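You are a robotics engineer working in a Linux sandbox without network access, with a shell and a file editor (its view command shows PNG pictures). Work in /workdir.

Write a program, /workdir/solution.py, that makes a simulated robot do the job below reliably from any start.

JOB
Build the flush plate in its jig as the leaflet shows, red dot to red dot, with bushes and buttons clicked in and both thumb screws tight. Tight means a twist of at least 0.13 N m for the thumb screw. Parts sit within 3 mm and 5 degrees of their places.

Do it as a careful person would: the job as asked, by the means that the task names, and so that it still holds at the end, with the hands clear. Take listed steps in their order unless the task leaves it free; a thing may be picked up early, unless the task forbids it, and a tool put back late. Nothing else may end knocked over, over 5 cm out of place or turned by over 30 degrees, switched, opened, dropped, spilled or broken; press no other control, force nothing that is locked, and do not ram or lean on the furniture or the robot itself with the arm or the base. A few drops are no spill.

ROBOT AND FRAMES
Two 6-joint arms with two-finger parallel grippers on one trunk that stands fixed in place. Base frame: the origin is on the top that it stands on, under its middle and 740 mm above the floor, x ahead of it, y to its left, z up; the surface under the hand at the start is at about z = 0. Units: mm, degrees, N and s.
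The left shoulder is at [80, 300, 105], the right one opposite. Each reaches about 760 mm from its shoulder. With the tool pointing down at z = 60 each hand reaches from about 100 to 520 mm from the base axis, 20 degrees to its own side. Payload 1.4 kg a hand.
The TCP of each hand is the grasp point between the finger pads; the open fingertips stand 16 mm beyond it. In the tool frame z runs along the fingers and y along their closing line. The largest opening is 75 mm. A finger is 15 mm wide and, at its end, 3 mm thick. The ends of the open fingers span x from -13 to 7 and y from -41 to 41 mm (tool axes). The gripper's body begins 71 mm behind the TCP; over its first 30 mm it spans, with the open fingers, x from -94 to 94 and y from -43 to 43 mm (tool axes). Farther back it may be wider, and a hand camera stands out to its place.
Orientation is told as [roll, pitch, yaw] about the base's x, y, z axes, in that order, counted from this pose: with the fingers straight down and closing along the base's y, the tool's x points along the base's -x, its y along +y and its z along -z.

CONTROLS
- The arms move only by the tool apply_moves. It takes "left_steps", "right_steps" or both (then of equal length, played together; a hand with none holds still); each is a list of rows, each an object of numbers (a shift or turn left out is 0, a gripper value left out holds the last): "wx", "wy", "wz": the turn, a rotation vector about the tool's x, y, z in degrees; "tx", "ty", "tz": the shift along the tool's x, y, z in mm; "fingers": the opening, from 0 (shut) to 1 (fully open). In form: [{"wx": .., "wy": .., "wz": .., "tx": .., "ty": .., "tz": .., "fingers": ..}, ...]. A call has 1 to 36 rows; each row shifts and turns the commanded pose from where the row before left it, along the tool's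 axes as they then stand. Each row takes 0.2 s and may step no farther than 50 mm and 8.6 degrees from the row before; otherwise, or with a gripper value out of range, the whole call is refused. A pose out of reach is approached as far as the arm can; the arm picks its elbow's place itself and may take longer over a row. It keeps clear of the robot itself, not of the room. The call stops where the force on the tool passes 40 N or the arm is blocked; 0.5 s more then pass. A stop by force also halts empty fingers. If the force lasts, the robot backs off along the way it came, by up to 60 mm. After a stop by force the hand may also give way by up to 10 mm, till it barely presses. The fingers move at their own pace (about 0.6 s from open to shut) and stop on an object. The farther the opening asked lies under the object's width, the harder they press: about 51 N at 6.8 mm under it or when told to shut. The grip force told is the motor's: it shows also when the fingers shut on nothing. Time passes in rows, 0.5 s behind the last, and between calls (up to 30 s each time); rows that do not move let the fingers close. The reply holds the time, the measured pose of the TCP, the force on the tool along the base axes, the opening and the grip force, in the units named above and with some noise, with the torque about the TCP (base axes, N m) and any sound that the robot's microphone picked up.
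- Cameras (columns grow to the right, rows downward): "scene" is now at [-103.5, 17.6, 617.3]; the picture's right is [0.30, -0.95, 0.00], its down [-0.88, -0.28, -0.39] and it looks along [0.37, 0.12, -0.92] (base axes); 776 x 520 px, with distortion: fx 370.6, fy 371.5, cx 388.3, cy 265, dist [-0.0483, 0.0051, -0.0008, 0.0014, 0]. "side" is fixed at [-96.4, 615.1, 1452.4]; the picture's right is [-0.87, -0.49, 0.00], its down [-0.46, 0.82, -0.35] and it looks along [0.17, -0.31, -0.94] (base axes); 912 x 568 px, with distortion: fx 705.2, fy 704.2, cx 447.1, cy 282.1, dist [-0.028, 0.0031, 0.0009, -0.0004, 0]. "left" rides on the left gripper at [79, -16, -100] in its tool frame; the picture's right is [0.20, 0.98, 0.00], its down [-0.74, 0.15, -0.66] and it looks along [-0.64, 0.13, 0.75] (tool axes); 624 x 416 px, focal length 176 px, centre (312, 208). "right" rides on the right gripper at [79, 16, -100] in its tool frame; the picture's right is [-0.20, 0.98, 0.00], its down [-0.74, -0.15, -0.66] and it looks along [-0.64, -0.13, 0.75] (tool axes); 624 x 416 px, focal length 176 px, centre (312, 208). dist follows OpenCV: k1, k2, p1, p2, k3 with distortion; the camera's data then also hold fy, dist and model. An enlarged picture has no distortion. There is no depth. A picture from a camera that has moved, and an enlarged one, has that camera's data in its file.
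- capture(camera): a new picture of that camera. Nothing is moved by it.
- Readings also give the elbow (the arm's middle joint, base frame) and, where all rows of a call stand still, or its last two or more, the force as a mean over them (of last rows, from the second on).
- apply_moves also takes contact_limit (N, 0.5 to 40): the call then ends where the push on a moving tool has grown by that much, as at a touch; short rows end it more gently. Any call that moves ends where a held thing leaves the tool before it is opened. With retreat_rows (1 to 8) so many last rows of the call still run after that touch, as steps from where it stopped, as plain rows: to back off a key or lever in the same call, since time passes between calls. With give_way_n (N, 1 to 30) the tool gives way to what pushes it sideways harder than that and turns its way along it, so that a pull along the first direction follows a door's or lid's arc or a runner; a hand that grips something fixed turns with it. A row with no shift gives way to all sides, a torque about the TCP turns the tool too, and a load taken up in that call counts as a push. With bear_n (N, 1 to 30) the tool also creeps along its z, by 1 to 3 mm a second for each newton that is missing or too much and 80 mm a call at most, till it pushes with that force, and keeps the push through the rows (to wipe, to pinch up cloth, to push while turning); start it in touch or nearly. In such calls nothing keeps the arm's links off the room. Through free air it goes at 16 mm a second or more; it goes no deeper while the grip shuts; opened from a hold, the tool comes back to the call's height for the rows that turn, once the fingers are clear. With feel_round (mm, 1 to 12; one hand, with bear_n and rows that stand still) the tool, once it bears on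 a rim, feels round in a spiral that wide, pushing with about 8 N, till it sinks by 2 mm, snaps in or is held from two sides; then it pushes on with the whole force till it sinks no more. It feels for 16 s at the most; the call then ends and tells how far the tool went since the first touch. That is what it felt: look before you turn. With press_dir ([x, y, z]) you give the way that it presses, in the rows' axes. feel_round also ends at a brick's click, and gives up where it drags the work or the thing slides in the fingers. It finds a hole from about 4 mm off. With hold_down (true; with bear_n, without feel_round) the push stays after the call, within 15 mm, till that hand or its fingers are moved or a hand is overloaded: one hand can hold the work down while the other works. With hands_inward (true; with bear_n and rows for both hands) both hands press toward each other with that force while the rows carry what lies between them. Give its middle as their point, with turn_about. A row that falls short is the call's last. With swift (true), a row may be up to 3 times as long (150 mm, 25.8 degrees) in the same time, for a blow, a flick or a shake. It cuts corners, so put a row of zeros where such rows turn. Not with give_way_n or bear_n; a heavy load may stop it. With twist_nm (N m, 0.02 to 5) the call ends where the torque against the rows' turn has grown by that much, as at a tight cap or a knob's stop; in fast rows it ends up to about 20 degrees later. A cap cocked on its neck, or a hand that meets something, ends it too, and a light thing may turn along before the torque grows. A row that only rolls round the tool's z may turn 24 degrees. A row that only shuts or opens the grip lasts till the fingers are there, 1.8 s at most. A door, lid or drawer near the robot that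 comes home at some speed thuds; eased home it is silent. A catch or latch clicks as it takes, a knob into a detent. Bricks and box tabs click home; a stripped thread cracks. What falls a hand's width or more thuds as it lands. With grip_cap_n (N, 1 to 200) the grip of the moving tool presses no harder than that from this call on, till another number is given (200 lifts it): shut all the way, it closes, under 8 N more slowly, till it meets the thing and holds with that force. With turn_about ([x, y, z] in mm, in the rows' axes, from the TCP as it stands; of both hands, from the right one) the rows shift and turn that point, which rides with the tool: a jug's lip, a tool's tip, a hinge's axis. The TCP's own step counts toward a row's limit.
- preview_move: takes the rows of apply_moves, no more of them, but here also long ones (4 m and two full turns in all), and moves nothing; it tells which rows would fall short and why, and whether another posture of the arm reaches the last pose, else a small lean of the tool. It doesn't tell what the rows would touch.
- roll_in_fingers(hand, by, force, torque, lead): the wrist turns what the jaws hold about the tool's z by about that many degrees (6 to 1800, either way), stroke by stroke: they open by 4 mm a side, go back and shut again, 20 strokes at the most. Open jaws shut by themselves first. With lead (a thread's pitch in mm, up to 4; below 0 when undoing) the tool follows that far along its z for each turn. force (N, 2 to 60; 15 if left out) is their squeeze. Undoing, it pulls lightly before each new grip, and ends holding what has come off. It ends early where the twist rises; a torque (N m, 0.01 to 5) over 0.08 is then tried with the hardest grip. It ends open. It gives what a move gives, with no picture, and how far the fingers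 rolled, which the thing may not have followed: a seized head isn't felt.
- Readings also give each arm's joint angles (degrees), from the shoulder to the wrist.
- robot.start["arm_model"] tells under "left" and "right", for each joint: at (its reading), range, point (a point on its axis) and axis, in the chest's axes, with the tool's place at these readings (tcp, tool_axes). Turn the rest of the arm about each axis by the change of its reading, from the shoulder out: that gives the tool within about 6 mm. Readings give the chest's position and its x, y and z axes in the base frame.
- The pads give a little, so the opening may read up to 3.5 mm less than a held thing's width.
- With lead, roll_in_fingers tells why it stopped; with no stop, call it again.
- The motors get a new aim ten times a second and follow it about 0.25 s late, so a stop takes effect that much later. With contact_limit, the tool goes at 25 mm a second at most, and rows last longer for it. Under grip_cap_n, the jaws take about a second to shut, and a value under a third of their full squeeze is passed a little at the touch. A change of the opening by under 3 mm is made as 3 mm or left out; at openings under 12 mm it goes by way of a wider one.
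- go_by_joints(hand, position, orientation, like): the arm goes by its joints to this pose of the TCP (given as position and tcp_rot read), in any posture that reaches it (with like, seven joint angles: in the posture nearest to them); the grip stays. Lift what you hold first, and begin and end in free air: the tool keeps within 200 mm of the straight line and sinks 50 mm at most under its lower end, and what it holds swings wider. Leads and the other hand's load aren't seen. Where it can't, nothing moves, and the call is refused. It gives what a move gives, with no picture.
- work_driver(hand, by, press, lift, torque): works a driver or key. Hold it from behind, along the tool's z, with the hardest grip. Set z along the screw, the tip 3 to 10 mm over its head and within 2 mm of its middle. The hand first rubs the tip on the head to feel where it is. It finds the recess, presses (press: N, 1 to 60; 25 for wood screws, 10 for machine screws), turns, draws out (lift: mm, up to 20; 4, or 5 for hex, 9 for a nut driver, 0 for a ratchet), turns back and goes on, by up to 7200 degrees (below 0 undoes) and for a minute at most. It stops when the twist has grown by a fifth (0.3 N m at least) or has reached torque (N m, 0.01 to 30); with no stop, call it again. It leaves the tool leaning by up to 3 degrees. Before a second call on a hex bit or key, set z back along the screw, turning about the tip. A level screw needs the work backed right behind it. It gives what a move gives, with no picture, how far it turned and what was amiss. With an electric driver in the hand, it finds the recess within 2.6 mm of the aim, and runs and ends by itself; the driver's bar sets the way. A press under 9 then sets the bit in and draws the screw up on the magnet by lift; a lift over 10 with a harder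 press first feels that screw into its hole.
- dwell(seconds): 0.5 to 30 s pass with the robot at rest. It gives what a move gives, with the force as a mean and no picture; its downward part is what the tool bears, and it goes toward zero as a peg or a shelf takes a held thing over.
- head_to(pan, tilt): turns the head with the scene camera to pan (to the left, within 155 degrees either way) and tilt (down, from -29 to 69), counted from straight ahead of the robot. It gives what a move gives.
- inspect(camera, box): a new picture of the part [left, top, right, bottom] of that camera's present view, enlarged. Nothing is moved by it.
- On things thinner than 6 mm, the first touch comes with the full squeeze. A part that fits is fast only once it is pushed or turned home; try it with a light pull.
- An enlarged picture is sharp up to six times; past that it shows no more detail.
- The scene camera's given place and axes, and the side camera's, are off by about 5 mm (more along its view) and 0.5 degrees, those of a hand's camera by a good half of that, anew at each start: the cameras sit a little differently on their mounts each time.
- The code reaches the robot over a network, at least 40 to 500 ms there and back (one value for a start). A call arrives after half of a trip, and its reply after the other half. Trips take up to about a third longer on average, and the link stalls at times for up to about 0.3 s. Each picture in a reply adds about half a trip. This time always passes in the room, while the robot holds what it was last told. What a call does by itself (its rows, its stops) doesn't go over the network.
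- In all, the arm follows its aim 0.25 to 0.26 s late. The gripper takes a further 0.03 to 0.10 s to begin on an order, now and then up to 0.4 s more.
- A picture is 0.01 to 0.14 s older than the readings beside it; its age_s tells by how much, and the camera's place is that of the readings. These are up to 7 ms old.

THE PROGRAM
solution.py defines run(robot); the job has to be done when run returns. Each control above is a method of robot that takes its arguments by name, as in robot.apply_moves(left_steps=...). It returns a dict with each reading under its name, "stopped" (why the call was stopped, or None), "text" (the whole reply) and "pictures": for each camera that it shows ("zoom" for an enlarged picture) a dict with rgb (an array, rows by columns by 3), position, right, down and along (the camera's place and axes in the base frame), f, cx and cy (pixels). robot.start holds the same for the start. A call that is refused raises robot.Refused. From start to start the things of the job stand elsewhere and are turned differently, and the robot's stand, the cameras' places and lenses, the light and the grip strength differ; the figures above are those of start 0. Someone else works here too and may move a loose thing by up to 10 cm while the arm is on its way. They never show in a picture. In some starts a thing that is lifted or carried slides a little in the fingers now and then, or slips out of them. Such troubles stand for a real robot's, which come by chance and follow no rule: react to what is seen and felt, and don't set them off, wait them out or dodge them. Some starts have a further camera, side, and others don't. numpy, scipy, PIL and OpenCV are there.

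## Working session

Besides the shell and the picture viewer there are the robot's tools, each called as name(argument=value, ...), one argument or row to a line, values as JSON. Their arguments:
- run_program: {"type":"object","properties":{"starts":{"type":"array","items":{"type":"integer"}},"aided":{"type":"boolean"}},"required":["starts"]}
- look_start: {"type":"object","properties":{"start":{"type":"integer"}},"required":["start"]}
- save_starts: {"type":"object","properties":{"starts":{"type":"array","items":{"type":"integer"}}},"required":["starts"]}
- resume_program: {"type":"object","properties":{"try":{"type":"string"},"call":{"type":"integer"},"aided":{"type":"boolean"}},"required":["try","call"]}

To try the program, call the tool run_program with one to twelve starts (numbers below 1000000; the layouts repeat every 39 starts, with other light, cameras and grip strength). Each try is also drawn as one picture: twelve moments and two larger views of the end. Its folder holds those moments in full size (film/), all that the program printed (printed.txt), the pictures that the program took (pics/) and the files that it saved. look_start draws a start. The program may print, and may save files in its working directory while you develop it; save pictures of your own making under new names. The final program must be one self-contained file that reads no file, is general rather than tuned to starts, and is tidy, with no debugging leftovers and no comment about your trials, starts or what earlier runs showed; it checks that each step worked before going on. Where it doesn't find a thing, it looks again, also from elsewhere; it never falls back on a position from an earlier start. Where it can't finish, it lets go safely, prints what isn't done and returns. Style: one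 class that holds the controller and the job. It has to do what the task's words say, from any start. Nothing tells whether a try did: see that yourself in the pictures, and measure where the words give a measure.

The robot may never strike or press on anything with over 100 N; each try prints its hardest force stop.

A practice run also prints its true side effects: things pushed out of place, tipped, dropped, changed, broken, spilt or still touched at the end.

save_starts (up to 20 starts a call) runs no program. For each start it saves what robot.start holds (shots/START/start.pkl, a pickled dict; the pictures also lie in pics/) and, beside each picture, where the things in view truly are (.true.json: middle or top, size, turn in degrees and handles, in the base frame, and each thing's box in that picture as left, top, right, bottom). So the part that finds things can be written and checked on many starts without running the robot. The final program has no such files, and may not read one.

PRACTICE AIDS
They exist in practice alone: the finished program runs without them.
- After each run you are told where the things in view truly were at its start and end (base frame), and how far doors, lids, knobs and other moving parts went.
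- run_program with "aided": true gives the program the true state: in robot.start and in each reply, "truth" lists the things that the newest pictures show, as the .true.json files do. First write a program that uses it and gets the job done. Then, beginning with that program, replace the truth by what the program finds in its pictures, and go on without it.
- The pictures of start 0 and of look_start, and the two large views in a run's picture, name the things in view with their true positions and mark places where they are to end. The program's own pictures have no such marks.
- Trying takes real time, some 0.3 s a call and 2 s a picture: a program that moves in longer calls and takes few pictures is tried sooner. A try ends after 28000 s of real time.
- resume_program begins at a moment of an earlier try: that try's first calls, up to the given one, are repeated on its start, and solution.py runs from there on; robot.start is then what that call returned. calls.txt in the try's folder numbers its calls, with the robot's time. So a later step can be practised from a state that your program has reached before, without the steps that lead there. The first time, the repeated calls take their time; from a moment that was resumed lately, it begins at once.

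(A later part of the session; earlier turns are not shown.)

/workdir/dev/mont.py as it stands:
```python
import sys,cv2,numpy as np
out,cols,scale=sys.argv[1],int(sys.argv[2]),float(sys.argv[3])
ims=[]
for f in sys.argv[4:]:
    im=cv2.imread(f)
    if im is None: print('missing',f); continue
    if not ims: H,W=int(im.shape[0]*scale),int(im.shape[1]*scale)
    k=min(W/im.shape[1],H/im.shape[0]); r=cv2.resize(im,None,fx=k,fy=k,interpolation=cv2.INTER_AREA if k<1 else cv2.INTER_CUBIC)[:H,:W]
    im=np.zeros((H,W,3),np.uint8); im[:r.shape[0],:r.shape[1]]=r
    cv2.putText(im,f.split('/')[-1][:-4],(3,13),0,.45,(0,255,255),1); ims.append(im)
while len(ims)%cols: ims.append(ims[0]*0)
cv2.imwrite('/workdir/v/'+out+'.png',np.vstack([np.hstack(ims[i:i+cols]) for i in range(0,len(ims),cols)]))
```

```bash
cd /workdir; for s in 406 416; do echo == $s; awk '/CALIBRATE right/{p=1} p' runs/051_start$s/log.txt | grep -v "apply\|recognise" | head -48 | cut -c1-170; done
```

```text
== 406
[  74   91.3] CALIBRATE right
[  77   93.8] see r rack  OK sup 0.64 seen 0.95 chi 10.6 d [-25.2  -3.9   7.4   4.6   5.4  -1.2] [280.1 -46.6   0.1] tilt 0.2 yaw -90.3
[  77   93.8] see r jig  OK sup 0.59 seen 0.48 chi 2.5 d [-0.4 -1.3  1.9 -0.1  0.3  0.1] [295.9 278.1  -0. ] tilt 0.1 yaw -90.2
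[  77   93.8] see r frame  OK sup 0.59 seen 0.56 chi 9.2 d [-0.4  0.9  2.4  0.5  0.5  0. ] [296.5 278.2  17.6] tilt 0.4 yaw -90.2
[  77   93.8] FORGET right
[  80   96.8] see r jig  OK sup 0.55 seen 0.61 chi 5.9 d [-5.2  8.  -2.4 -2.4  0.8 -4.9] [296.6 278.7  -0. ] tilt 0.1 yaw -90.2
[  80   96.8] see r rack  NO sup 0.00 seen 0.00 chi 0.0 d [0. 0. 0. 0. 0. 0.] [280.1 -46.8   0.1] tilt 0.2 yaw -90.4
[  80   96.8] see r frame  NO sup 0.15 seen 0.95 chi 1.3 d [-1.2 -0.5 -0.5  0.2  0.   0.1] [297.1 278.9  17.6] tilt 0.4 yaw -90.2
[  80   96.8] FORGET right
[  83   98.9] see r plate  NO sup 0.34 seen 0.97 chi 1.1 d [-0.1 -8.7  5.6  1.3 -1.1 -1.9] [395.4 602.3  -0. ] tilt 0.2 yaw 97.8
[  83   98.9] see r jig  NO sup 0.45 seen 0.88 chi 6.7 d [-8.6  8.3  5.2 -1.2  2.5 -5.7] [296.6 278.7  -0. ] tilt 0.1 yaw -90.2
[  83   98.9] see r rack  NO sup 0.00 seen 0.00 chi 0.0 d [0. 0. 0. 0. 0. 0.] [280.1 -46.8   0.1] tilt 0.2 yaw -90.4
[  83   98.9] see r frame  OK sup 0.58 seen 0.98 chi 6.4 d [-35.9 -22.8  29.1   0.2   7.6   0.4] [297.3 280.   17.6] tilt 0.4 yaw -90.0
[  83   98.9] FORGET right
[  86  102.0] see r rack  OK sup 0.65 seen 0.99 chi 15.4 d [-5.6 -3.7  6.7  2.   4.8 -1.2] [280.5 -54.5   0.1] tilt 0.1 yaw -90.6
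[  86  102.0] see r jig  OK sup 0.58 seen 0.48 chi 6.2 d [-2.9 -0.1  5.4  0.3  0.8 -0. ] [297.5 280.2   0. ] tilt 0.1 yaw -90.1
[  86  102.0] see r frame  OK sup 0.67 seen 0.11 chi 1.9 d [-0.6 -0.9 -0.2 -0.  -0.   0. ] [297.7 280.6  17.7] tilt 0.3 yaw -90.1
[  86  102.0] FORGET right
[  89  105.0] see r jig  NO sup 0.39 seen 0.69 chi 10.3 d [ 2.5 17.9 -4.9 -3.   0.4 -6.9] [297.4 280.3   0. ] tilt 0.1 yaw -90.1
[  89  105.0] see r rack  NO sup 0.00 seen 0.00 chi 0.0 d [0. 0. 0. 0. 0. 0.] [280.9 -56.9   0. ] tilt 0.2 yaw -90.6
[  89  105.0] see r frame  OK sup 0.40 seen 1.00 chi 2.1 d [ -5.8 -16.    8.5  -2.    2.9  -1.1] [297.5 279.7  17.7] tilt 0.3 yaw -90.2
[  89  105.0] FORGET right
[  92  107.8] see r plate  NO sup 0.32 seen 1.00 chi 5.4 d [24.1  9.1 41.4 -1.1 -4.3 -3.5] [396.4 601.4  -0. ] tilt 0.2 yaw 97.7
[  92  107.8] see r jig  OK sup 0.47 seen 0.99 chi 6.2 d [-17.6  -7.9  10.3   1.    4.6  -1.4] [298.3 277.   -0. ] tilt 0.1 yaw -90.5
[  92  107.8] see r rack  NO sup 0.00 seen 0.00 chi 0.0 d [0. 0. 0. 0. 0. 0.] [280.6 -58.1   0. ] tilt 0.2 yaw -90.8
[  92  107.8] see r frame  NO sup 0.29 seen 0.99 chi 13.6 d [-2.7 -2.4 -1.   0.9 -0.2 -0. ] [298.6 277.3  17.7] tilt 0.3 yaw -90.5
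[  92  107.8] FORGET right
[  95  111.3] see r rack  OK sup 0.51 seen 0.97 chi 6.7 d [-17.4  -3.1   5.9   2.8   5.   -1.1] [280.1 -62.7   0. ] tilt 0.1 yaw -91.0
[  95  111.3] see r jig  OK sup 0.64 seen 0.81 chi 4.9 d [-0.4 -0.4  6.1  0.3  1.   0.1] [298.7 275.4   0. ] tilt 0.1 yaw -90.4
[  95  111.3] see r frame  OK sup 0.40 seen 0.86 chi 2.6 d [-0.7  0.   0.9 -0.   0.2  0. ] [299.3 276.1  17.8] tilt 0.4 yaw -90.4
[  97  111.3] see r bush  OK sup 0.95 seen 1.00 chi 0.3 d [ 0.1 -0.5  2.2  0.1  0.   0.3] [178.1   9.7   8. ] tilt 0.2 yaw 4.8
[  99  116.8] see r rack  OK sup 0.65 seen 0.98 chi 5.1 d [-1.1  1.1  6.7  0.5  0.5  0.3] [281.2 -66.2   0. ] tilt 0.2 yaw -90.7
[  99  116.8] see r jig  OK sup 0.56 seen 0.48 chi 2.9 d [ 0.2  1.4  1.1 -0.2  0.2 -0.2] [298.3 274.2  -0. ] tilt 0.1 yaw -90.3
[  99  116.8] see r frame  OK sup 0.54 seen 0.52 chi 1.4 d [-0.8 -0.1  0.2  0.1 -0.1 -0. ] [298.9 274.7  17.8] tilt 0.3 yaw -90.3
[ 101  122.3] see r rack  OK sup 0.53 seen 0.98 chi 1.6 d [ 0.8  3.4  2.4  0.6  0.1 -0.2] [281.6 -67.4   0. ] tilt 0.2 yaw -90.6
[ 101  122.3] see r jig  NO sup 0.00 seen 0.00 chi 0.0 d [0. 0. 0. 0. 0. 0.] [298.8 273.5  -0. ] tilt 0.1 yaw -90.3
[ 101  122.3] see r frame  NO sup 0.00 seen 0.00 chi 0.0 d [0. 0. 0. 0. 0. 0.] [299.1 274.   17.8] tilt 0.3 yaw -90.3
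[ 101  122.3] FORGET right
[ 104  126.4] see r jig  NO sup 0.39 seen 0.74 chi 9.3 d [-2.1 15.5 -1.2 -2.6  1.2 -6.1] [298.8 273.5  -0. ] tilt 0.1 yaw -90.3
[ 104  126.4] see r rack  NO sup 0.00 seen 0.00 chi 0.0 d [0. 0. 0. 0. 0. 0.] [281.6 -67.4   0. ] tilt 0.2 yaw -90.6
[ 104  126.4] see r frame  OK sup 0.40 seen 1.00 chi 1.9 d [-13.7 -17.2  11.8  -1.6   3.4  -0.7] [298.6 274.3  17.8] tilt 0.3 yaw -90.3
[ 104  126.4] FORGET right
[ 104  126.4] SETBACK put in a bush : the right camera does not find its bearings
[ 108  129.3] see r jig  NO sup 0.26 seen 0.63 chi 4.5 d [-1.  -5.   4.7  1.3  1.6 -1.4] [298.3 273.8  -0. ] tilt 0.1 yaw -90.4
[ 108  129.3] see r rack  NO sup 0.00 seen 0.00 chi 0.0 d [0. 0. 0. 0. 0. 0.] [281.4 -67.2   0. ] tilt 0.2 yaw -90.6
[ 108  129.3] see r frame  NO sup 0.23 seen 0.86 chi 2.1 d [  3.  -11.5   1.6  -2.1   1.5  -1.3] [298.6 274.3  17.8] tilt 0.3 yaw -90.3
[ 108  129.3] STEP fit bush
[ 108  129.3] PLAN bush [178.2   7.1   8. ] tilt 0.3 yaw 5.0 left cost 0.9 rise 6 w 18 q [-73.  14. 111.  52.  -8. -57.] tilt 8 
== 416
[  74   93.7] CALIBRATE right
[  77  106.9] see r jig  OK sup 0.87 seen 0.99 chi 1.3 d [-5.4 -7.1 -2.5 -3.1  0.6  0.3] [ 295.  -321.6    0. ] tilt 0.1 yaw -90.1
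[  78  106.9] see r rocker  OK sup 0.74 seen 1.00 chi 0.2 d [-0.9  0.4  0.9  0.4  0.   0. ] [ 372.8 -645.2    4.4] tilt 1.5 yaw -62.8
[  88  125.1] see r jig  OK sup 0.87 seen 0.93 chi 0.4 d [-0.7 -0.7 -0.  -0.2 -0.   0.4] [ 295.  -321.5    0. ] tilt 0.1 yaw -90.1
[  91  132.9] see r jig  OK sup 0.88 seen 0.96 chi 0.4 d [-1.7  1.4  0.6  0.2  0.3 -0.2] [ 295.3 -321.2    0. ] tilt 0.1 yaw -90.1
[  99  132.9] CALIBRATED right
[ 101  147.6] see r jig  OK sup 0.89 seen 1.00 chi 0.3 d [-0.   0.1  0.8  0.  -0.1 -0.1] [ 295.3 -321.2    0. ] tilt 0.1 yaw -90.1
[ 102  147.6] see r rack  OK sup 0.97 seen 1.00 chi 0.2 d [-0.  -0.2  0.5 -0.  -0.  -0. ] [ 265.1 -640.8    0.1] tilt 0.1 yaw -90.0
[ 102  147.6] DONE survey lost []
[ 102  147.6] DUMP c102.pkl
[ 102  147.6] STEP fit frame
[ 102  147.6] PLAN frame [163.1 -16.2   0.1] tilt 0.0 yaw -96.5 right cost 2.4 rise 6 w 7 q [ 59.  12. 115.  53.   0. -66.] tilt 0 
[ 104  153.2] see r jig  OK sup 0.86 seen 0.66 chi 1.2 d [-2.9 -1.6 -3.3 -0.4  0.8  0.1] [ 295.3 -321.1    0. ] tilt 0.1 yaw -90.0
[ 105  153.2] see r frame  OK sup 0.81 seen 0.97 chi 0.3 d [ 0.6  0.1  0.2 -0.  -0.  -0. ] [163.1 -16.3   0.1] tilt 0.0 yaw -96.5
[ 109  157.8] see r frame  OK sup 0.82 seen 0.95 chi 0.2 d [-0.1 -0.4 -0.  -0.1  0.   0.1] [163.1 -16.3   0.1] tilt 0.0 yaw -96.5
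[ 113  163.2] see r frame held OK sup 0.81 seen 0.92 chi 1.4 d [-0.1  0.9  0.1 -0.1  0.3 -0. ] [162.7 -18.5  19.7] tilt 1.0 yaw -96.6
[ 114  167.4] SETBACK put in a frame : stopped in row 12 (right hand): the held thing left the tool; the commanded pose is now the measured one
[ 120  173.5] see r jig  OK sup 0.79 seen 0.92 chi 0.3 d [-0.2 -1.2  0.3 -0.3  0.   0. ] [ 295.3 -321.1   -0. ] tilt 0.1 yaw -90.0
[ 120  173.5] see r rack  OK sup 0.94 seen 1.00 chi 0.8 d [ 0.2  0.3  0.4  0.2 -0.1  0.1] [ 265.4 -641.     0.1] tilt 0.1 yaw -89.9
[ 120  173.5] STEP fit frame
[ 124  188.7] see s jig  OK sup 0.74 seen 0.96 chi 0.8 d [-0.1 -0.5  0.2  0.  -0.  -0. ] [ 295.3 -321.    -0. ] tilt 0.1 yaw -90.0
[ 124  188.7] see s rack  OK sup 0.96 seen 0.23 chi 0.4 d [ 0.5 -0.2  0.2  0.  -0.   0. ] [ 265.3 -641.1    0.1] tilt 0.1 yaw -89.9
[ 126  192.2] see s jig  OK sup 0.84 seen 1.00 chi 0.2 d [-0.1  0.2  0.2  0.   0.   0. ] [ 295.2 -321.    -0. ] tilt 0.0 yaw -90.0
[ 126  192.2] see s rack  NO sup 0.00 seen 0.00 chi 0.0 d [0. 0. 0. 0. 0. 0.] [ 265.3 -641.1    0.1] tilt 0.1 yaw -89.9
[ 128  195.8] see s jig  OK sup 0.75 seen 0.84 chi 0.1 d [ 0.1  0.1  0.   0.  -0.  -0. ] [ 295.2 -321.    -0. ] tilt 0.1 yaw -90.0
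[ 128  195.8] see s rack  NO sup 0.00 seen 0.00 chi 0.0 d [0. 0. 0. 0. 0. 0.] [ 265.3 -641.1    0.1] tilt 0.1 yaw -89.9
[ 132  203.2] see s jig  OK sup 0.73 seen 0.89 chi 0.7 d [-0.1 -0.5  0.1  0.  -0.  -0. ] [ 295.2 -321.    -0. ] tilt 0.1 yaw -90.0
[ 132  203.2] see s rack  OK sup 0.91 seen 0.08 chi 0.2 d [ 0.3 -0.3  0.  -0.  -0.  -0. ] [ 265.2 -641.2    0.1] tilt 0.1 yaw -89.9
[ 134  206.6] see s jig  OK sup 0.84 seen 1.00 chi 0.2 d [-0.1  0.2  0.2 -0.   0.   0. ] [ 295.2 -321.     0. ] tilt 0.0 yaw -90.0
[ 134  206.6] see s rack  NO sup 0.00 seen 0.00 chi 0.0 d [0. 0. 0. 0. 0. 0.] [ 265.2 -641.1    0.1] tilt 0.1 yaw -89.9
[ 136  210.3] see s jig  OK sup 0.74 seen 0.73 chi 0.1 d [ 0.1  0.1  0.   0.  -0.   0. ] [ 295.2 -321.    -0. ] tilt 0.1 yaw -90.0
[ 136  210.3] see s rack  OK sup 0.94 seen 0.13 chi 0.3 d [ 0.3 -0.2  0.2  0.  -0.  -0. ] [ 265.1 -641.2    0.1] tilt 0.1 yaw -89.9
[ 138  214.6] see r jig  OK sup 0.74 seen 0.98 chi 0.3 d [-0.6 -0.3  0.  -0.1 -0.   0.2] [ 295.3 -320.9   -0. ] tilt 0.1 yaw -90.0
[ 138  214.6] see r rack  OK sup 0.93 seen 1.00 chi 0.1 d [ 0.1  0.2  0.1 -0.  -0.   0. ] [ 265.3 -641.3    0.1] tilt 0.1 yaw -89.9
[ 140  221.9] see r jig  NO sup 0.00 seen 0.00 chi 0.0 d [0. 0. 0. 0. 0. 0.] [ 295.3 -320.9   -0. ] tilt 0.1 yaw -90.0
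[ 140  221.9] see r rack  OK sup 0.98 seen 1.00 chi 0.4 d [ 1.9 -0.5  1.   0.1 -0.3 -0.2] [ 265.1 -641.4    0.1] tilt 0.1 yaw -90.0
[ 142  226.9] see r jig  OK sup 0.72 seen 1.00 chi 0.2 d [-0.9 -0.6  0.  -0.1  0.   0.1] [ 295.2 -321.    -0. ] tilt 0.1 yaw -90.1
[ 142  226.9] see r rack  OK sup 0.96 seen 1.00 chi 0.4 d [-0.3 -0.1 -0.2  0.  -0.  -0. ] [ 265.1 -641.2    0.1] tilt 0.1 yaw -90.0
[ 143  232.6] CALIBRATE left
[ 146  235.6] see l plate  OK sup 0.80 seen 0.99 chi 1.0 d [ 6.4 -2.4  4.7  1.4 -1.3 -0.3] [430.6 -13.4   0. ] tilt 0.0 yaw -77.4
[ 146  235.6] see l jig  OK sup 0.72 seen 1.02 chi 1.3 d [ 0.2  0.4  0.3 -0.2  0.2  0.1] [ 295.1 -321.1    0.1] tilt 0.0 yaw -90.1
[ 148  240.0] see l plate  OK sup 0.83 seen 0.92 chi 0.3 d [ 1.3 -0.8  1.  -0.2 -0.3  0.1] [430.6 -13.8  -0. ] tilt 0.0 yaw -77.5
[ 148  240.0] see l jig  NO sup 0.00 seen 0.00 chi 0.0 d [0. 0. 0. 0. 0. 0.] [ 295.1 -321.1    0.1] tilt 0.0 yaw -90.1
[ 150  245.4] see l plate  OK sup 0.81 seen 1.06 chi 1.0 d [-1.6  2.3  1.3  0.4  0.2  0.3] [430.6 -13.7  -0. ] tilt 0.0 yaw -77.5
[ 150  245.4] see l jig  OK sup 0.61 seen 0.42 chi 0.8 d [-0.6 -0.3  0.6 -0.1 -0.  -0. ] [ 295.1 -321.     0.1] tilt 0.0 yaw -90.1
[ 150  245.4] CALIBRATED left
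[ 152  251.5] see l jig  NO sup 0.00 seen 0.00 chi 0.0 d [0. 0. 0. 0. 0. 0.] [ 295.1 -321.     0.1] tilt 0.0 yaw -90.1
[ 155  257.8] see r jig  NO sup 0.00 seen 0.00 chi 0.0 d [0. 0. 0. 0. 0. 0.] [ 295.1 -321.     0.1] tilt 0.0 yaw -90.1
```

```bash
cd /workdir; awk '/STEP fit bush/{n++} n>=2' runs/051_start414/log.txt | head -120 | cut -c1-190
```

```text
[ 111  154.9] STEP fit bush
[ 111  154.9] PLAN bush [468.2  34.9   8. ] tilt 0.2 yaw 6.4 left cost 1.8 rise 6 w 18 q [-33.  44.  65.  57.  -6. -19.] tilt 15 
[ 112  154.9]   apply l 12  f=75 -> [467.   26.2  89.8] F [ 7.6 -4.8  2.4] w 75.0 0.0  
[ 113  159.8] see l jig  NO sup 0.00 seen 0.00 chi 0.0 d [0. 0. 0. 0. 0. 0.] [295.3 280.8  -0. ] tilt 0.1 yaw -89.9
[ 113  159.8] see l rack  OK sup 0.97 seen 1.00 chi 9.6 d [ 2.6  4.7  3.5  0.2 -0.2  1.9] [317.7 -73.2   0.2] tilt 0.2 yaw -82.3
[ 113  159.8] see l frame  NO sup 0.00 seen 0.00 chi 0.0 d [0. 0. 0. 0. 0. 0.] [295.3 280.3  17.5] tilt 0.1 yaw -90.1
[ 114  159.8] see l bush  OK sup 0.83 seen 1.00 chi 6.3 d [ 0.4 -4.2  0.9 -0.5 -0.8 -0.1] [468.2  34.3   8. ] tilt 0.4 yaw 6.5
[ 115  159.8]   apply l 1  f=42 -> [465.3  25.3  88.4] F [ 0.8 -1.6  0.4] w 42.0 0.0  
[ 117  162.2]   apply l 5   -> [462.6  27.9  47.7] F [ 3.8 -2.2  0.9] w 42.0 0.2  
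[ 118  164.4] see l bush  OK sup 0.75 seen 1.00 chi 0.9 d [-1.  -0.8 -0.1  0.2  0.1  0.5] [468.1  34.2   8. ] tilt 0.3 yaw 7.1
[ 119  164.4]   apply l 4 {'contact_limit': 12}  -> [464.2  24.5  39.4] F [ 0.   0.6 -0.1] w 42.0 0.1  
[ 120  166.7]   apply l 1   -> [464.   25.8  34.8] F [ 1.4 -1.2 -0.4] w 42.0 0.1  
[ 121  167.8]   apply l 1 {'grip_cap_n': 60} f=0 -> [463.3  26.3  34.6] F [-1.   1.9 -0.9] w 16.8 57.8  
[ 122  169.6]   apply l 4   -> [464.5  26.2  51.5] F [ 0.6 -0.4 -2.3] w 16.8 58.1  
[ 123  171.3] see l bush held OK sup 0.62 seen 0.69 chi 2.9 d [-0.3  0.2 -0.4  0.8  2.1  0.2] [469.4  34.1  24.7] tilt 1.4 yaw 7.3
[ 124  171.3]   apply l 21   -> [297.5 208.6  96.9] F [ 2.6 -0.9  0.2] w 16.8 58.1  
[ 125  177.1] see l jig  OK sup 0.91 seen 0.58 chi 0.2 d [-0.4 -0.3 -0.4 -0.  -0.   0. ] [295.4 280.8  -0.1] tilt 0.1 yaw -89.9
[ 125  177.1] see l rack  NO sup 0.00 seen 0.00 chi 0.0 d [0. 0. 0. 0. 0. 0.] [317.9 -72.3   0.1] tilt 0.2 yaw -82.2
[ 125  177.1] see l frame  OK sup 0.77 seen 0.70 chi 0.4 d [-0.1  0.   0.1  0.  -0.1 -0. ] [295.4 280.2  17.5] tilt 0.1 yaw -90.1
[ 126  177.1] see l frame  OK sup 0.76 seen 0.84 chi 0.2 d [ 0.  -0.   0.2  0.   0.   0. ] [295.4 280.2  17.5] tilt 0.1 yaw -90.1
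[ 126  177.1] see l bush held OK sup 0.66 seen 0.69 chi 0.8 d [-0.3  0.3  0.3  0.2 -0.4 -0.1] [297.6 215.8  74.6] tilt 0.4 yaw 149.9
[ 127  177.1]   apply l 5   -> [294.8 210.   59. ] F [ 0.7 -2.6  1.6] w 16.8 57.8  
[ 128  180.1] see l frame  OK sup 0.72 seen 0.81 chi 0.4 d [-0.1  0.6 -0.4  0.1  0.  -0.1] [295.4 280.2  17.5] tilt 0.1 yaw -90.1
[ 128  180.1] see l bush held OK sup 0.68 seen 0.65 chi 2.1 d [-0.   0.1  0.1  0.3  0.  -0.2] [294.6 217.5  37.1] tilt 0.4 yaw 149.8
[ 129  180.1]   apply l 1   -> [293.4 210.9  52.1] F [-1.9  2.2 -0.6] w 16.8 57.8  
[ 130  181.8]   apply l 1   -> [293.8 210.6  52.1] F [-3.4  1.4 -0.5] w 16.8 57.5  
[ 131  182.8]   apply l 1   -> [296.  210.1  52.6] F [ 1.9 -0.3  0.4] w 16.8 58.1  
[ 132  183.9]   apply l 4   -> [295.6 210.5  45.4] F [-0.3  0.1  0.5] w 16.8 57.6  
[ 133  185.6]   apply l 1   -> [296.  210.3  44.7] F [ 1.2 -0.8  4.3] w 16.8 58.2  
[ 133  186.6] SINK bush True from [ 0.5 -0.4  9.4] to [ 0.5 -0.2  1.5] early 0.0
[ 135  186.6]   apply l 1   -> [295.6 210.   43.7] F [-2.7  1.5  8.1] w 16.8 58.4  
[ 137  188.0]   apply l 1   -> [295.6 209.6  43.2] F [-0.5  0.1 14.9] w 16.8 57.8  
[ 139  189.4]   apply l 1   -> [295.2 209.7  41.9] F [-1.   0.6 20.6] w 16.8 58.2  {'heard': 'snap'}
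[ 141  190.8]   apply l 1   -> [295.3 210.3  42.6] F [-2.1  0.5  8.7] w 16.8 57.6  
[ 142  192.2]   apply l 1   -> [295.1 210.3  43.5] F [-4.3  1.5  0.4] w 16.8 57.8  
[ 143  193.2]   apply l 1   -> [295.5 210.7  43.5] F [-1.7 -0.1  0.8] w 16.8 58.3  
[ 144  194.3]   apply l 1  f=27 -> [295.2 210.6  43.6] F [-0.6  0.5 -0.1] w 26.7 0.0  
[ 145  195.4]   apply l 5   -> [295.7 212.3  88.1] F [ 0.2  0.1 -1.4] w 26.7 0.1  
[ 146  197.2] see l jig  OK sup 0.93 seen 0.54 chi 0.4 d [ 0.  -0.9  0.3 -0.1 -0.   0. ] [295.4 280.8  -0.1] tilt 0.1 yaw -89.9
[ 146  197.2] see l rack  NO sup 0.00 seen 0.00 chi 0.0 d [0. 0. 0. 0. 0. 0.] [317.9 -72.3   0.1] tilt 0.2 yaw -82.2
[ 146  197.2] see l frame  OK sup 0.77 seen 0.74 chi 1.0 d [-0.4  0.3  0.1  0.  -0.   0. ] [295.6 280.5  17.5] tilt 0.1 yaw -90.1
[ 147  197.2] see l bush  OK sup 0.88 seen 0.62 chi 0.2 d [ 0.3 -0.   0.9 -0.3  0.   0.7] [295.4 218.6  21.8] tilt 0.3 yaw -89.4
[ 147  197.2] DONE fit bush True [-0.1 -0.1  0.3] tilt 0.3 yaw 0.7
[ 147  197.2] DUMP c147.pkl
[ 147  197.2] STEP fit blue rod
[ 147  197.2] SHOVE blue rod [135.2 274.2   7. ] tilt 81.9 yaw -97.6 left cost 4.1 q [  4.   0. 143.  77.  -9. -89.] tilt 40 [132.1 320.6  19. ] -> [153.8 198.5  19. ]
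[ 148  197.2]   apply l 27  f=75 -> [215.  345.6 131.2] F [ 0.9 -1.4  0.8] w 75.0 0.1  
[ 149  215.6] see l jig  OK sup 0.79 seen 0.68 chi 0.8 d [-1.3 -0.6 -1.3 -0.1  0.2 -0. ] [295.4 280.8  -0.1] tilt 0.1 yaw -89.9
[ 149  215.6] see l rack  OK sup 0.66 seen 1.00 chi 2.1 d [-0.1  0.9 -0.  -0.   0.1  1. ] [318.6 -72.1   0.1] tilt 0.2 yaw -81.3
[ 149  215.6] see l frame  OK sup 0.75 seen 0.85 chi 0.1 d [ 0.1  0.  -0.2  0.  -0.  -0. ] [295.6 280.5  17.5] tilt 0.1 yaw -90.1
[ 150  215.6] see l blue rod  OK sup 0.90 seen 1.01 chi 3.6 d [-0.5  0.1  0.   0.5 -0.4 -0.3] [135.1 274.1   7. ] tilt 81.6 yaw -97.8
[ 151  215.6]   apply l 1 {'grip_cap_n': 15} f=8 -> [213.6 345.5 130.6] F [ 1.1 -0.1 -0.4] w 10.3 0.0  
[ 153  222.2]   apply l 13   -> [135.5 325.1  45.7] F [-2.8 -1.9  0.6] w 10.1 0.0  
[ 154  226.6]   apply l 1   -> [127.7 322.2  44.5] F [-1.9 -1.8  1.7] w 9.9 0.1  
[ 155  228.3]   apply l 7 {'contact_limit': 12}  -> [126.3 321.3  14.8] F [-2.3 -0.6  1.6] w 9.9 0.1  
[ 156  231.0]   apply l 24 {'contact_limit': 30}  -> [144.7 194.5  19.3] F [-1.3  1.9  2. ] w 9.7 0.0  
[ 157  237.4]   apply l 1   -> [142.6 200.6  20.3] F [ 2.  -1.5 -0.1] w 9.9 0.1  
[ 158  238.4]   apply l 8   -> [164.3 177.5  91.8] F [ 1.  -0.6  0. ] w 9.9 0.0  
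[ 159  240.9]   apply l 1  f=75 -> [163.6 178.   91.9] F [ 0.9  0.1 -1.6] w 74.8 0.1  
[ 160  242.4] see l jig  OK sup 0.76 seen 0.62 chi 0.8 d [ 0.2 -1.3 -1.5 -0.3 -0.1  0.2] [295.3 280.8  -0.1] tilt 0.1 yaw -89.9
[ 160  242.4] see l rack  NO sup 0.37 seen 0.25 chi 1.9 d [ 1.6 -4.8  0.3  0.  -0.1  0.6] [318.9 -72.    0.1] tilt 0.2 yaw -81.2
[ 160  242.4] see l frame  OK sup 0.82 seen 0.94 chi 3.1 d [-0.2  0.3  0.8 -0.1  0.2 -0.2] [295.7 280.5  17.5] tilt 0.1 yaw -90.1
[ 161  242.4] recognise 161 [148. 184.] blue rod -> blue rod [149.6 186.7   7. ] tilt 80.6 yaw -120.2 blue rod:0.91(0.89,0)
[ 161  242.4] see l blue rod  OK sup 0.92 seen 0.99 chi 0.1 d [ 0.1 -0.1 -0.  -0.   0.1 -0.4] [149.6 186.8   7. ] tilt 80.7 yaw -120.2
[ 161  242.4] SHOVED [149.6 186.8   7. ] tilt 80.7 yaw -120.2
[ 161  242.4] PLAN blue rod [149.6 186.8   7. ] tilt 80.7 yaw -120.2 left cost 6.6 rise 6 w 14 q [-87.   7. 134.  64.  14. -31.] tilt 28 
[ 162  242.4]   apply l 11  f=75 -> [136.4 158.3  71. ] F [ 0.   0.8 -0.1] w 74.8 0.1  
[ 163  247.6] see l jig  OK sup 0.92 seen 0.81 chi 1.4 d [ 0.5  0.9  2.1  0.2  0.3 -0.3] [295.3 280.9  -0.1] tilt 0.1 yaw -89.9
[ 163  247.6] see l rack  OK sup 0.94 seen 0.84 chi 4.5 d [ 1.4  1.5 -1.8  0.1  0.4  0.5] [320.1 -73.2   0.1] tilt 0.2 yaw -80.8
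[ 163  247.6] see l frame  OK sup 0.88 seen 0.95 chi 0.3 d [-0.1  0.1 -0.1  0.  -0.   0. ] [295.6 280.7  17.5] tilt 0.0 yaw -90.1
[ 164  247.6] see l blue rod  OK sup 0.79 seen 1.00 chi 1.7 d [-1.9  0.4  0.3  0.1 -0.5 -0.1] [149.8 186.8   7. ] tilt 80.2 yaw -120.3
[ 165  247.6]   apply l 1  f=38 -> [136.5 158.4  70.3] F [0.  0.5 0.3] w 38.9 0.0  
[ 167  251.8]   apply l 5   -> [129.5 165.3  36.2] F [ 0.6 -0.6  1.8] w 38.9 0.0  
[ 168  254.1] see l blue rod  OK sup 0.82 seen 1.00 chi 0.9 d [-2.  -0.5 -0.   0.  -0.1 -0.3] [149.8 186.8   7. ] tilt 80.1 yaw -120.3
[ 169  254.1]   apply l 5 {'contact_limit': 12}  -> [129.2 165.3  16.4] F [ 0.6 -0.4  0.4] w 38.9 0.0  
[ 170  256.6]   apply l 1 {'grip_cap_n': 30} f=0 -> [129.7 165.7  15.5] F [ 0.  -1.6  0.6] w 12.6 28.2  
[ 171  258.8]   apply l 4   -> [130.2 165.7  31.7] F [-0.1  3.4 -0.4] w 12.6 27.9  
[ 172  260.5] see l blue rod held OK sup 0.84 seen 0.69 chi 0.8 d [-0.9 -0.1 -0.4 -0.2  0.7 -0.6] [150.3 186.9  23.1] tilt 80.5 yaw -120.4
[ 173  260.5]   apply l 24   -> [285.8 338.3 115. ] F [-1.2 -1.8  0.5] w 12.6 28.0  
[ 174  266.9] see l jig  OK sup 0.92 seen 0.38 chi 1.1 d [-0.4  1.3  0.4  0.4 -0.1  0.1] [295.3 280.9  -0.1] tilt 0.1 yaw -89.9
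[ 174  266.9] see l rack  NO sup 0.00 seen 0.00 chi 0.0 d [0. 0. 0. 0. 0. 0.] [320.  -73.3   0.1] tilt 0.2 yaw -80.8
[ 174  266.9] see l frame  OK sup 0.75 seen 0.94 chi 0.7 d [ 0.1  0.  -0.2 -0.1  0.  -0. ] [295.7 280.6  17.5] tilt 0.0 yaw -90.1
[ 175  266.9] see l frame  OK sup 0.78 seen 0.92 chi 1.0 d [-0.1 -0.2  0.1  0.1  0.1  0. ] [295.7 280.6  17.5] tilt 0.0 yaw -90.1
[ 175  266.9] see l blue rod held OK sup 0.93 seen 0.69 chi 1.0 d [ 0.5  0.  -0.1  0.1  0.1 -1.2] [294.8 342.7  90.5] tilt 0.6 yaw 28.4
[ 176  266.9]   apply l 5   -> [287.8 338.9  87.4] F [0.7 2.1 1.3] w 12.6 28.0  
[ 177  270.0] see l frame  OK sup 0.65 seen 0.91 chi 2.4 d [ 0.6  0.6  0.   0.1  0.1 -0. ] [295.7 280.6  17.5] tilt 0.1 yaw -90.1
[ 177  270.0] see l blue rod held OK sup 0.90 seen 0.68 chi 0.3 d [ 0.  -0.   0.  -0.1 -0.   0.3] [296.4 344.5  63.1] tilt 0.2 yaw 30.6
[ 178  270.0]   apply l 1   -> [287.  336.1  84.3] F [1.3 0.5 0. ] w 12.6 28.0  
[ 179  271.7]   apply l 4   -> [286.8 336.1  78.2] F [-3.3  1.5  6. ] w 12.6 27.1  
[ 180  273.3]   apply l 4   -> [288.5 337.6  76.8] F [-4.  -0.3  7.3] w 12.6 28.0  
[ 181  275.0]   apply l 28   -> [289.5 337.8  71. ] F [ 4.1 -0.2  0.4] w 12.6 27.6  
[ 182  281.4]   apply l 5   -> [289.8 337.8  68.5] F [-4.  -0.6  5.5] w 12.6 28.1  
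[ 183  283.3]   apply l 29   -> [289.9 338.4  67.1] F [-6.9 -3.8  4.6] w 12.6 28.6  
[ 183  289.9] SINK blue rod False from [-0.  -0.7 28.6] to [ 3.2  1.9 11.2] early 6.0
[ 184  289.9]   apply l 4   -> [285.1 338.6  82.8] F [ 0.6  0.5 -3.1] w 12.6 28.5  
[ 185  291.6]   apply l 1   -> [285.6 337.9  86.4] F [ 1.3 -0.1 -1.2] w 12.6 28.0  
[ 186  292.6] see l frame  NO sup 0.19 seen 0.90 chi 0.3 d [ 0.2  0.3  0.2  0.1 -0.  -0. ] [295.7 280.6  17.5] tilt 0.1 yaw -90.1
[ 186  292.6] SETBACK put in a blue rod : the blue rod or its place is not seen
[ 187  292.6]   apply l 1  f=0 -> [285.6 337.8  86.5] F [ 0.4  0.7 -2.2] w 12.6 28.2  
[ 188  294.3]   apply l 1   -> [285.7 337.8  86.6] F [ 0.7  0.3 -2. ] w 12.6 28.1  
[ 189  295.3]   apply l 4   -> [282.  335.4 110.4] F [ 0.  -0.5 -3.4] w 12.6 28.0  
[ 190  297.0] NOSLID blue rod 0.46 chi 5 -> 0.61 aside 0.6 [-0.9  0.1  0.7 -0.3  9.8  0.3]
[ 190  297.0] see l blue rod held OK sup 0.46 seen 0.67 chi 4.6 d [-0.9  0.1  0.2  0.9  0.5  0.5] [290.3 340.8  86.4] tilt 2.4 yaw 29.6
[ 191  297.0]   apply l 14   -> [323.3 474.7  63. ] F [-1.  -1.5  5.7] w 12.6 28.7  {'heard': 'pop'}
[ 192  301.4]   apply l 1   -> [323.6 475.1  56.3] F [-5.5 -0.4 11.4] w 12.6 27.5  
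[ 193  302.4] see l jig  OK sup 0.48 seen 0.86 chi 0.3 d [ 0.5  1.1  0.1  0.1 -0.2  0.1] [295.3 280.8  -0.1] tilt 0.1 yaw -89.9
[ 193  302.4] see l rack  NO sup 0.00 seen 0.00 chi 0.0 d [0. 0. 0. 0. 0. 0.] [320.  -73.4   0.1] tilt 0.2 yaw -80.8
[ 193  302.4] see l frame  NO sup 0.21 seen 0.94 chi 0.3 d [-0.1 -0.2  0.1  0.1 -0.1 -0. ] [295.7 280.5  17.5] tilt 0.1 yaw -90.1
[ 194  302.4]   apply l 5   -> [317.1 476.4  40.9] F [-4.   0.  19.7] w 12.6 28.6  
[ 195  305.0]   apply l 4   -> [317.8 475.9  39.7] F [-1.5  2.1 24.8] w 12.6 28.0  
[ 196  306.6]   apply l 7   -> [317.6 475.7  36. ] F [-2.5  1.9 33.1] w 12.6 28.1  
[ 197  308.9]   apply l 1   -> [317.4 476.5  39.2] F [-9.8 -3.8 25.7] w 12.6 27.7  
[ 198  309.9]   apply l 1  f=23 -> [317.5 480.2  39.7] F [-5.7 -0.6 26.5] w 22.5 0.0  
[ 199  311.0]   apply l 5   -> [315.5 479.6  46.4] F [3.8 4.9 9.1] w 22.5 0.0  
[ 200  313.0]   apply l 4   -> [336.9 476.2  59.1] F [-1.8 -0.3 -0.8] w 22.7 0.1  
[ 200  314.6] SETBACK put in a blue rod : the left arm falls short
[ 201  314.6]   apply l 1   -> [337.  476.1  59.1] F [-0.7 -0.2 -1.6] w 22.7 0.2  
[ 202  315.7]   apply l 1   -> [338.4 476.7  78.9] F [-2.9  0.1 -1.5] w 22.7 0.0  
[ 203  316.7]   apply l 1  f=75 -> [339.1 476.8  81.4] F [-0.8  0.1 -1.3] w 75.0 0.0  
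[ 204  318.1] see l jig  OK sup 0.63 seen 0.78 chi 0.9 d [ 0.2 -1.7  1.  -0.1 -0.1 -0.3] [295.3 280.8  -0.1] tilt 0.1 yaw -89.9
```

```bash
cd /workdir; ls runs/051_start406/o | head -60 | tr '\n' ' '; O=runs/051_start406/o; python3 dev/mont.py a406 2 1.2 $O/0077.jpg $O/0080.jpg $O/0086.jpg $O/0099.jpg
```

```text
0002.jpg 0003.jpg 0004.jpg 0005.jpg 0007.jpg 0008.jpg 0010.jpg 0014.jpg 0015.jpg 0016.jpg 0018.jpg 0020.jpg 0022.jpg 0023.jpg 0024.jpg 0025.jpg 0026.jpg 0027.jpg 0028.jpg 0029.jpg 0030.jpg 0032.jpg 0034.jpg 0037.jpg 0039.jpg 0041.jpg 0043.jpg 0044.jpg 0048.jpg 0052.jpg 0054.jpg 0055.jpg 0057.jpg 0064.jpg 0065.jpg 0067.jpg 0068.jpg 0072.jpg 0077.jpg 0080.jpg 0083.jpg 0086.jpg 0089.jpg 0092.jpg 0095.jpg 0096.jpg 0097.jpg 0099.jpg 0101.jpg 0104.jpg 0108.jpg 0111.jpg 0112.jpg 0113.jpg 0114.jpg 0116.jpg 0117.jpg 0121.jpg 0125.jpg 0127.jpg 
```

View /workdir/v/a406.png

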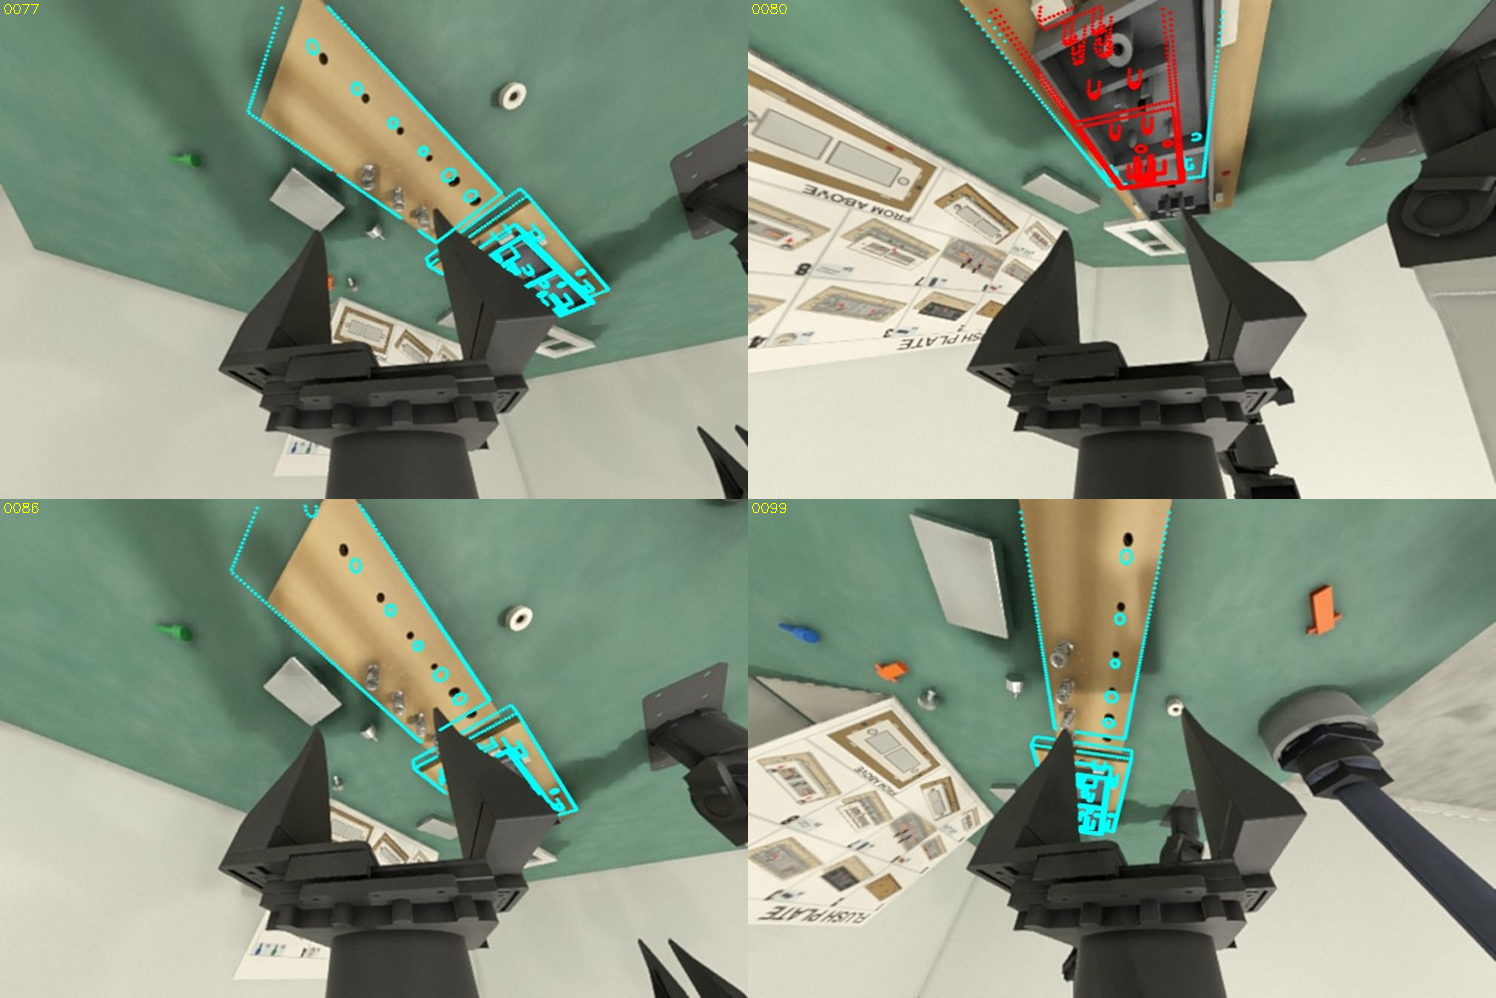

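```bash
cd /workdir; grep -H "SETBACK.*left the tool" runs/0[345]*/log.txt | sed 's#runs/##; s#/log.txt##; s/stopped in row//; s/: the held.*//' | while read l; do r=${l%%:*}; echo "$l | $(grep -c SETBACK runs/$r/log.txt) $(head -c 40 runs/$r/printed.txt | tr '\n' ' ')"; done; grep -l "left the tool" runs/04[69]*/printed.txt; grep -h "left the tool" runs/04[69]*/printed.txt | cut -c1-90; ls -d runs/0[345]*/ | wc -l; O=runs/051_start414/o; python3 dev/mont.py a414 3 0.8 $O/0177.jpg $O/0186.jpg $O/0190.jpg $O/0193.jpg $O/0204.jpg runs/051_start416/o/0120.jpg
```

```text
040_start132:[ 395  503.3] SETBACK put in a plate :  5 (left hand) | 1 The flush plate is built. cpu 72 calls 7
040_start139:[ 256  341.8] SETBACK put in a frame :  21 (left hand) | 10 KeyError('too many setbacks') cpu 128 ca
042_start192:[ 421  521.9] SETBACK put in a plate :  6 (left hand) | 7 KeyError('too many setbacks') cpu 89 cal
043_start200:[ 759 1231.9] SETBACK put in a large button :  5 (left hand) | 1 The flush plate is built. cpu 78 calls 8
044_start252:[ 681 1195.1] SETBACK put in a large button :  4 (left hand) | 7 KeyError('too many setbacks') cpu 92 cal
044_start252:[ 704 1219.6] SETBACK put in a large button :  1 (left hand) | 7 KeyError('too many setbacks') cpu 92 cal
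045_start305:[ 737 1282.9] SETBACK put in a small button :  5 (left hand) | 1 The flush plate is built. cpu 81 calls 8
045_start308:[  53   83.3] SETBACK put in a frame :  8 (left hand) | 1 The flush plate is built. cpu 119 calls 
048_start352:[ 482  625.8] SETBACK put in a plate :  1 (left hand) | 1 The flush plate is built. cpu 76 calls 8
051_start396:[  82  130.2] SETBACK put in a frame :  6 (left hand) | 2 The flush plate is built. cpu 90 calls 9
051_start396:[ 503  682.7] SETBACK put in a plate :  7 (left hand) | 2 The flush plate is built. cpu 90 calls 9
051_start416:[ 114  167.4] SETBACK put in a frame :  12 (right hand) | 15 KeyError('too many setbacks') cpu 711 ca
139
```

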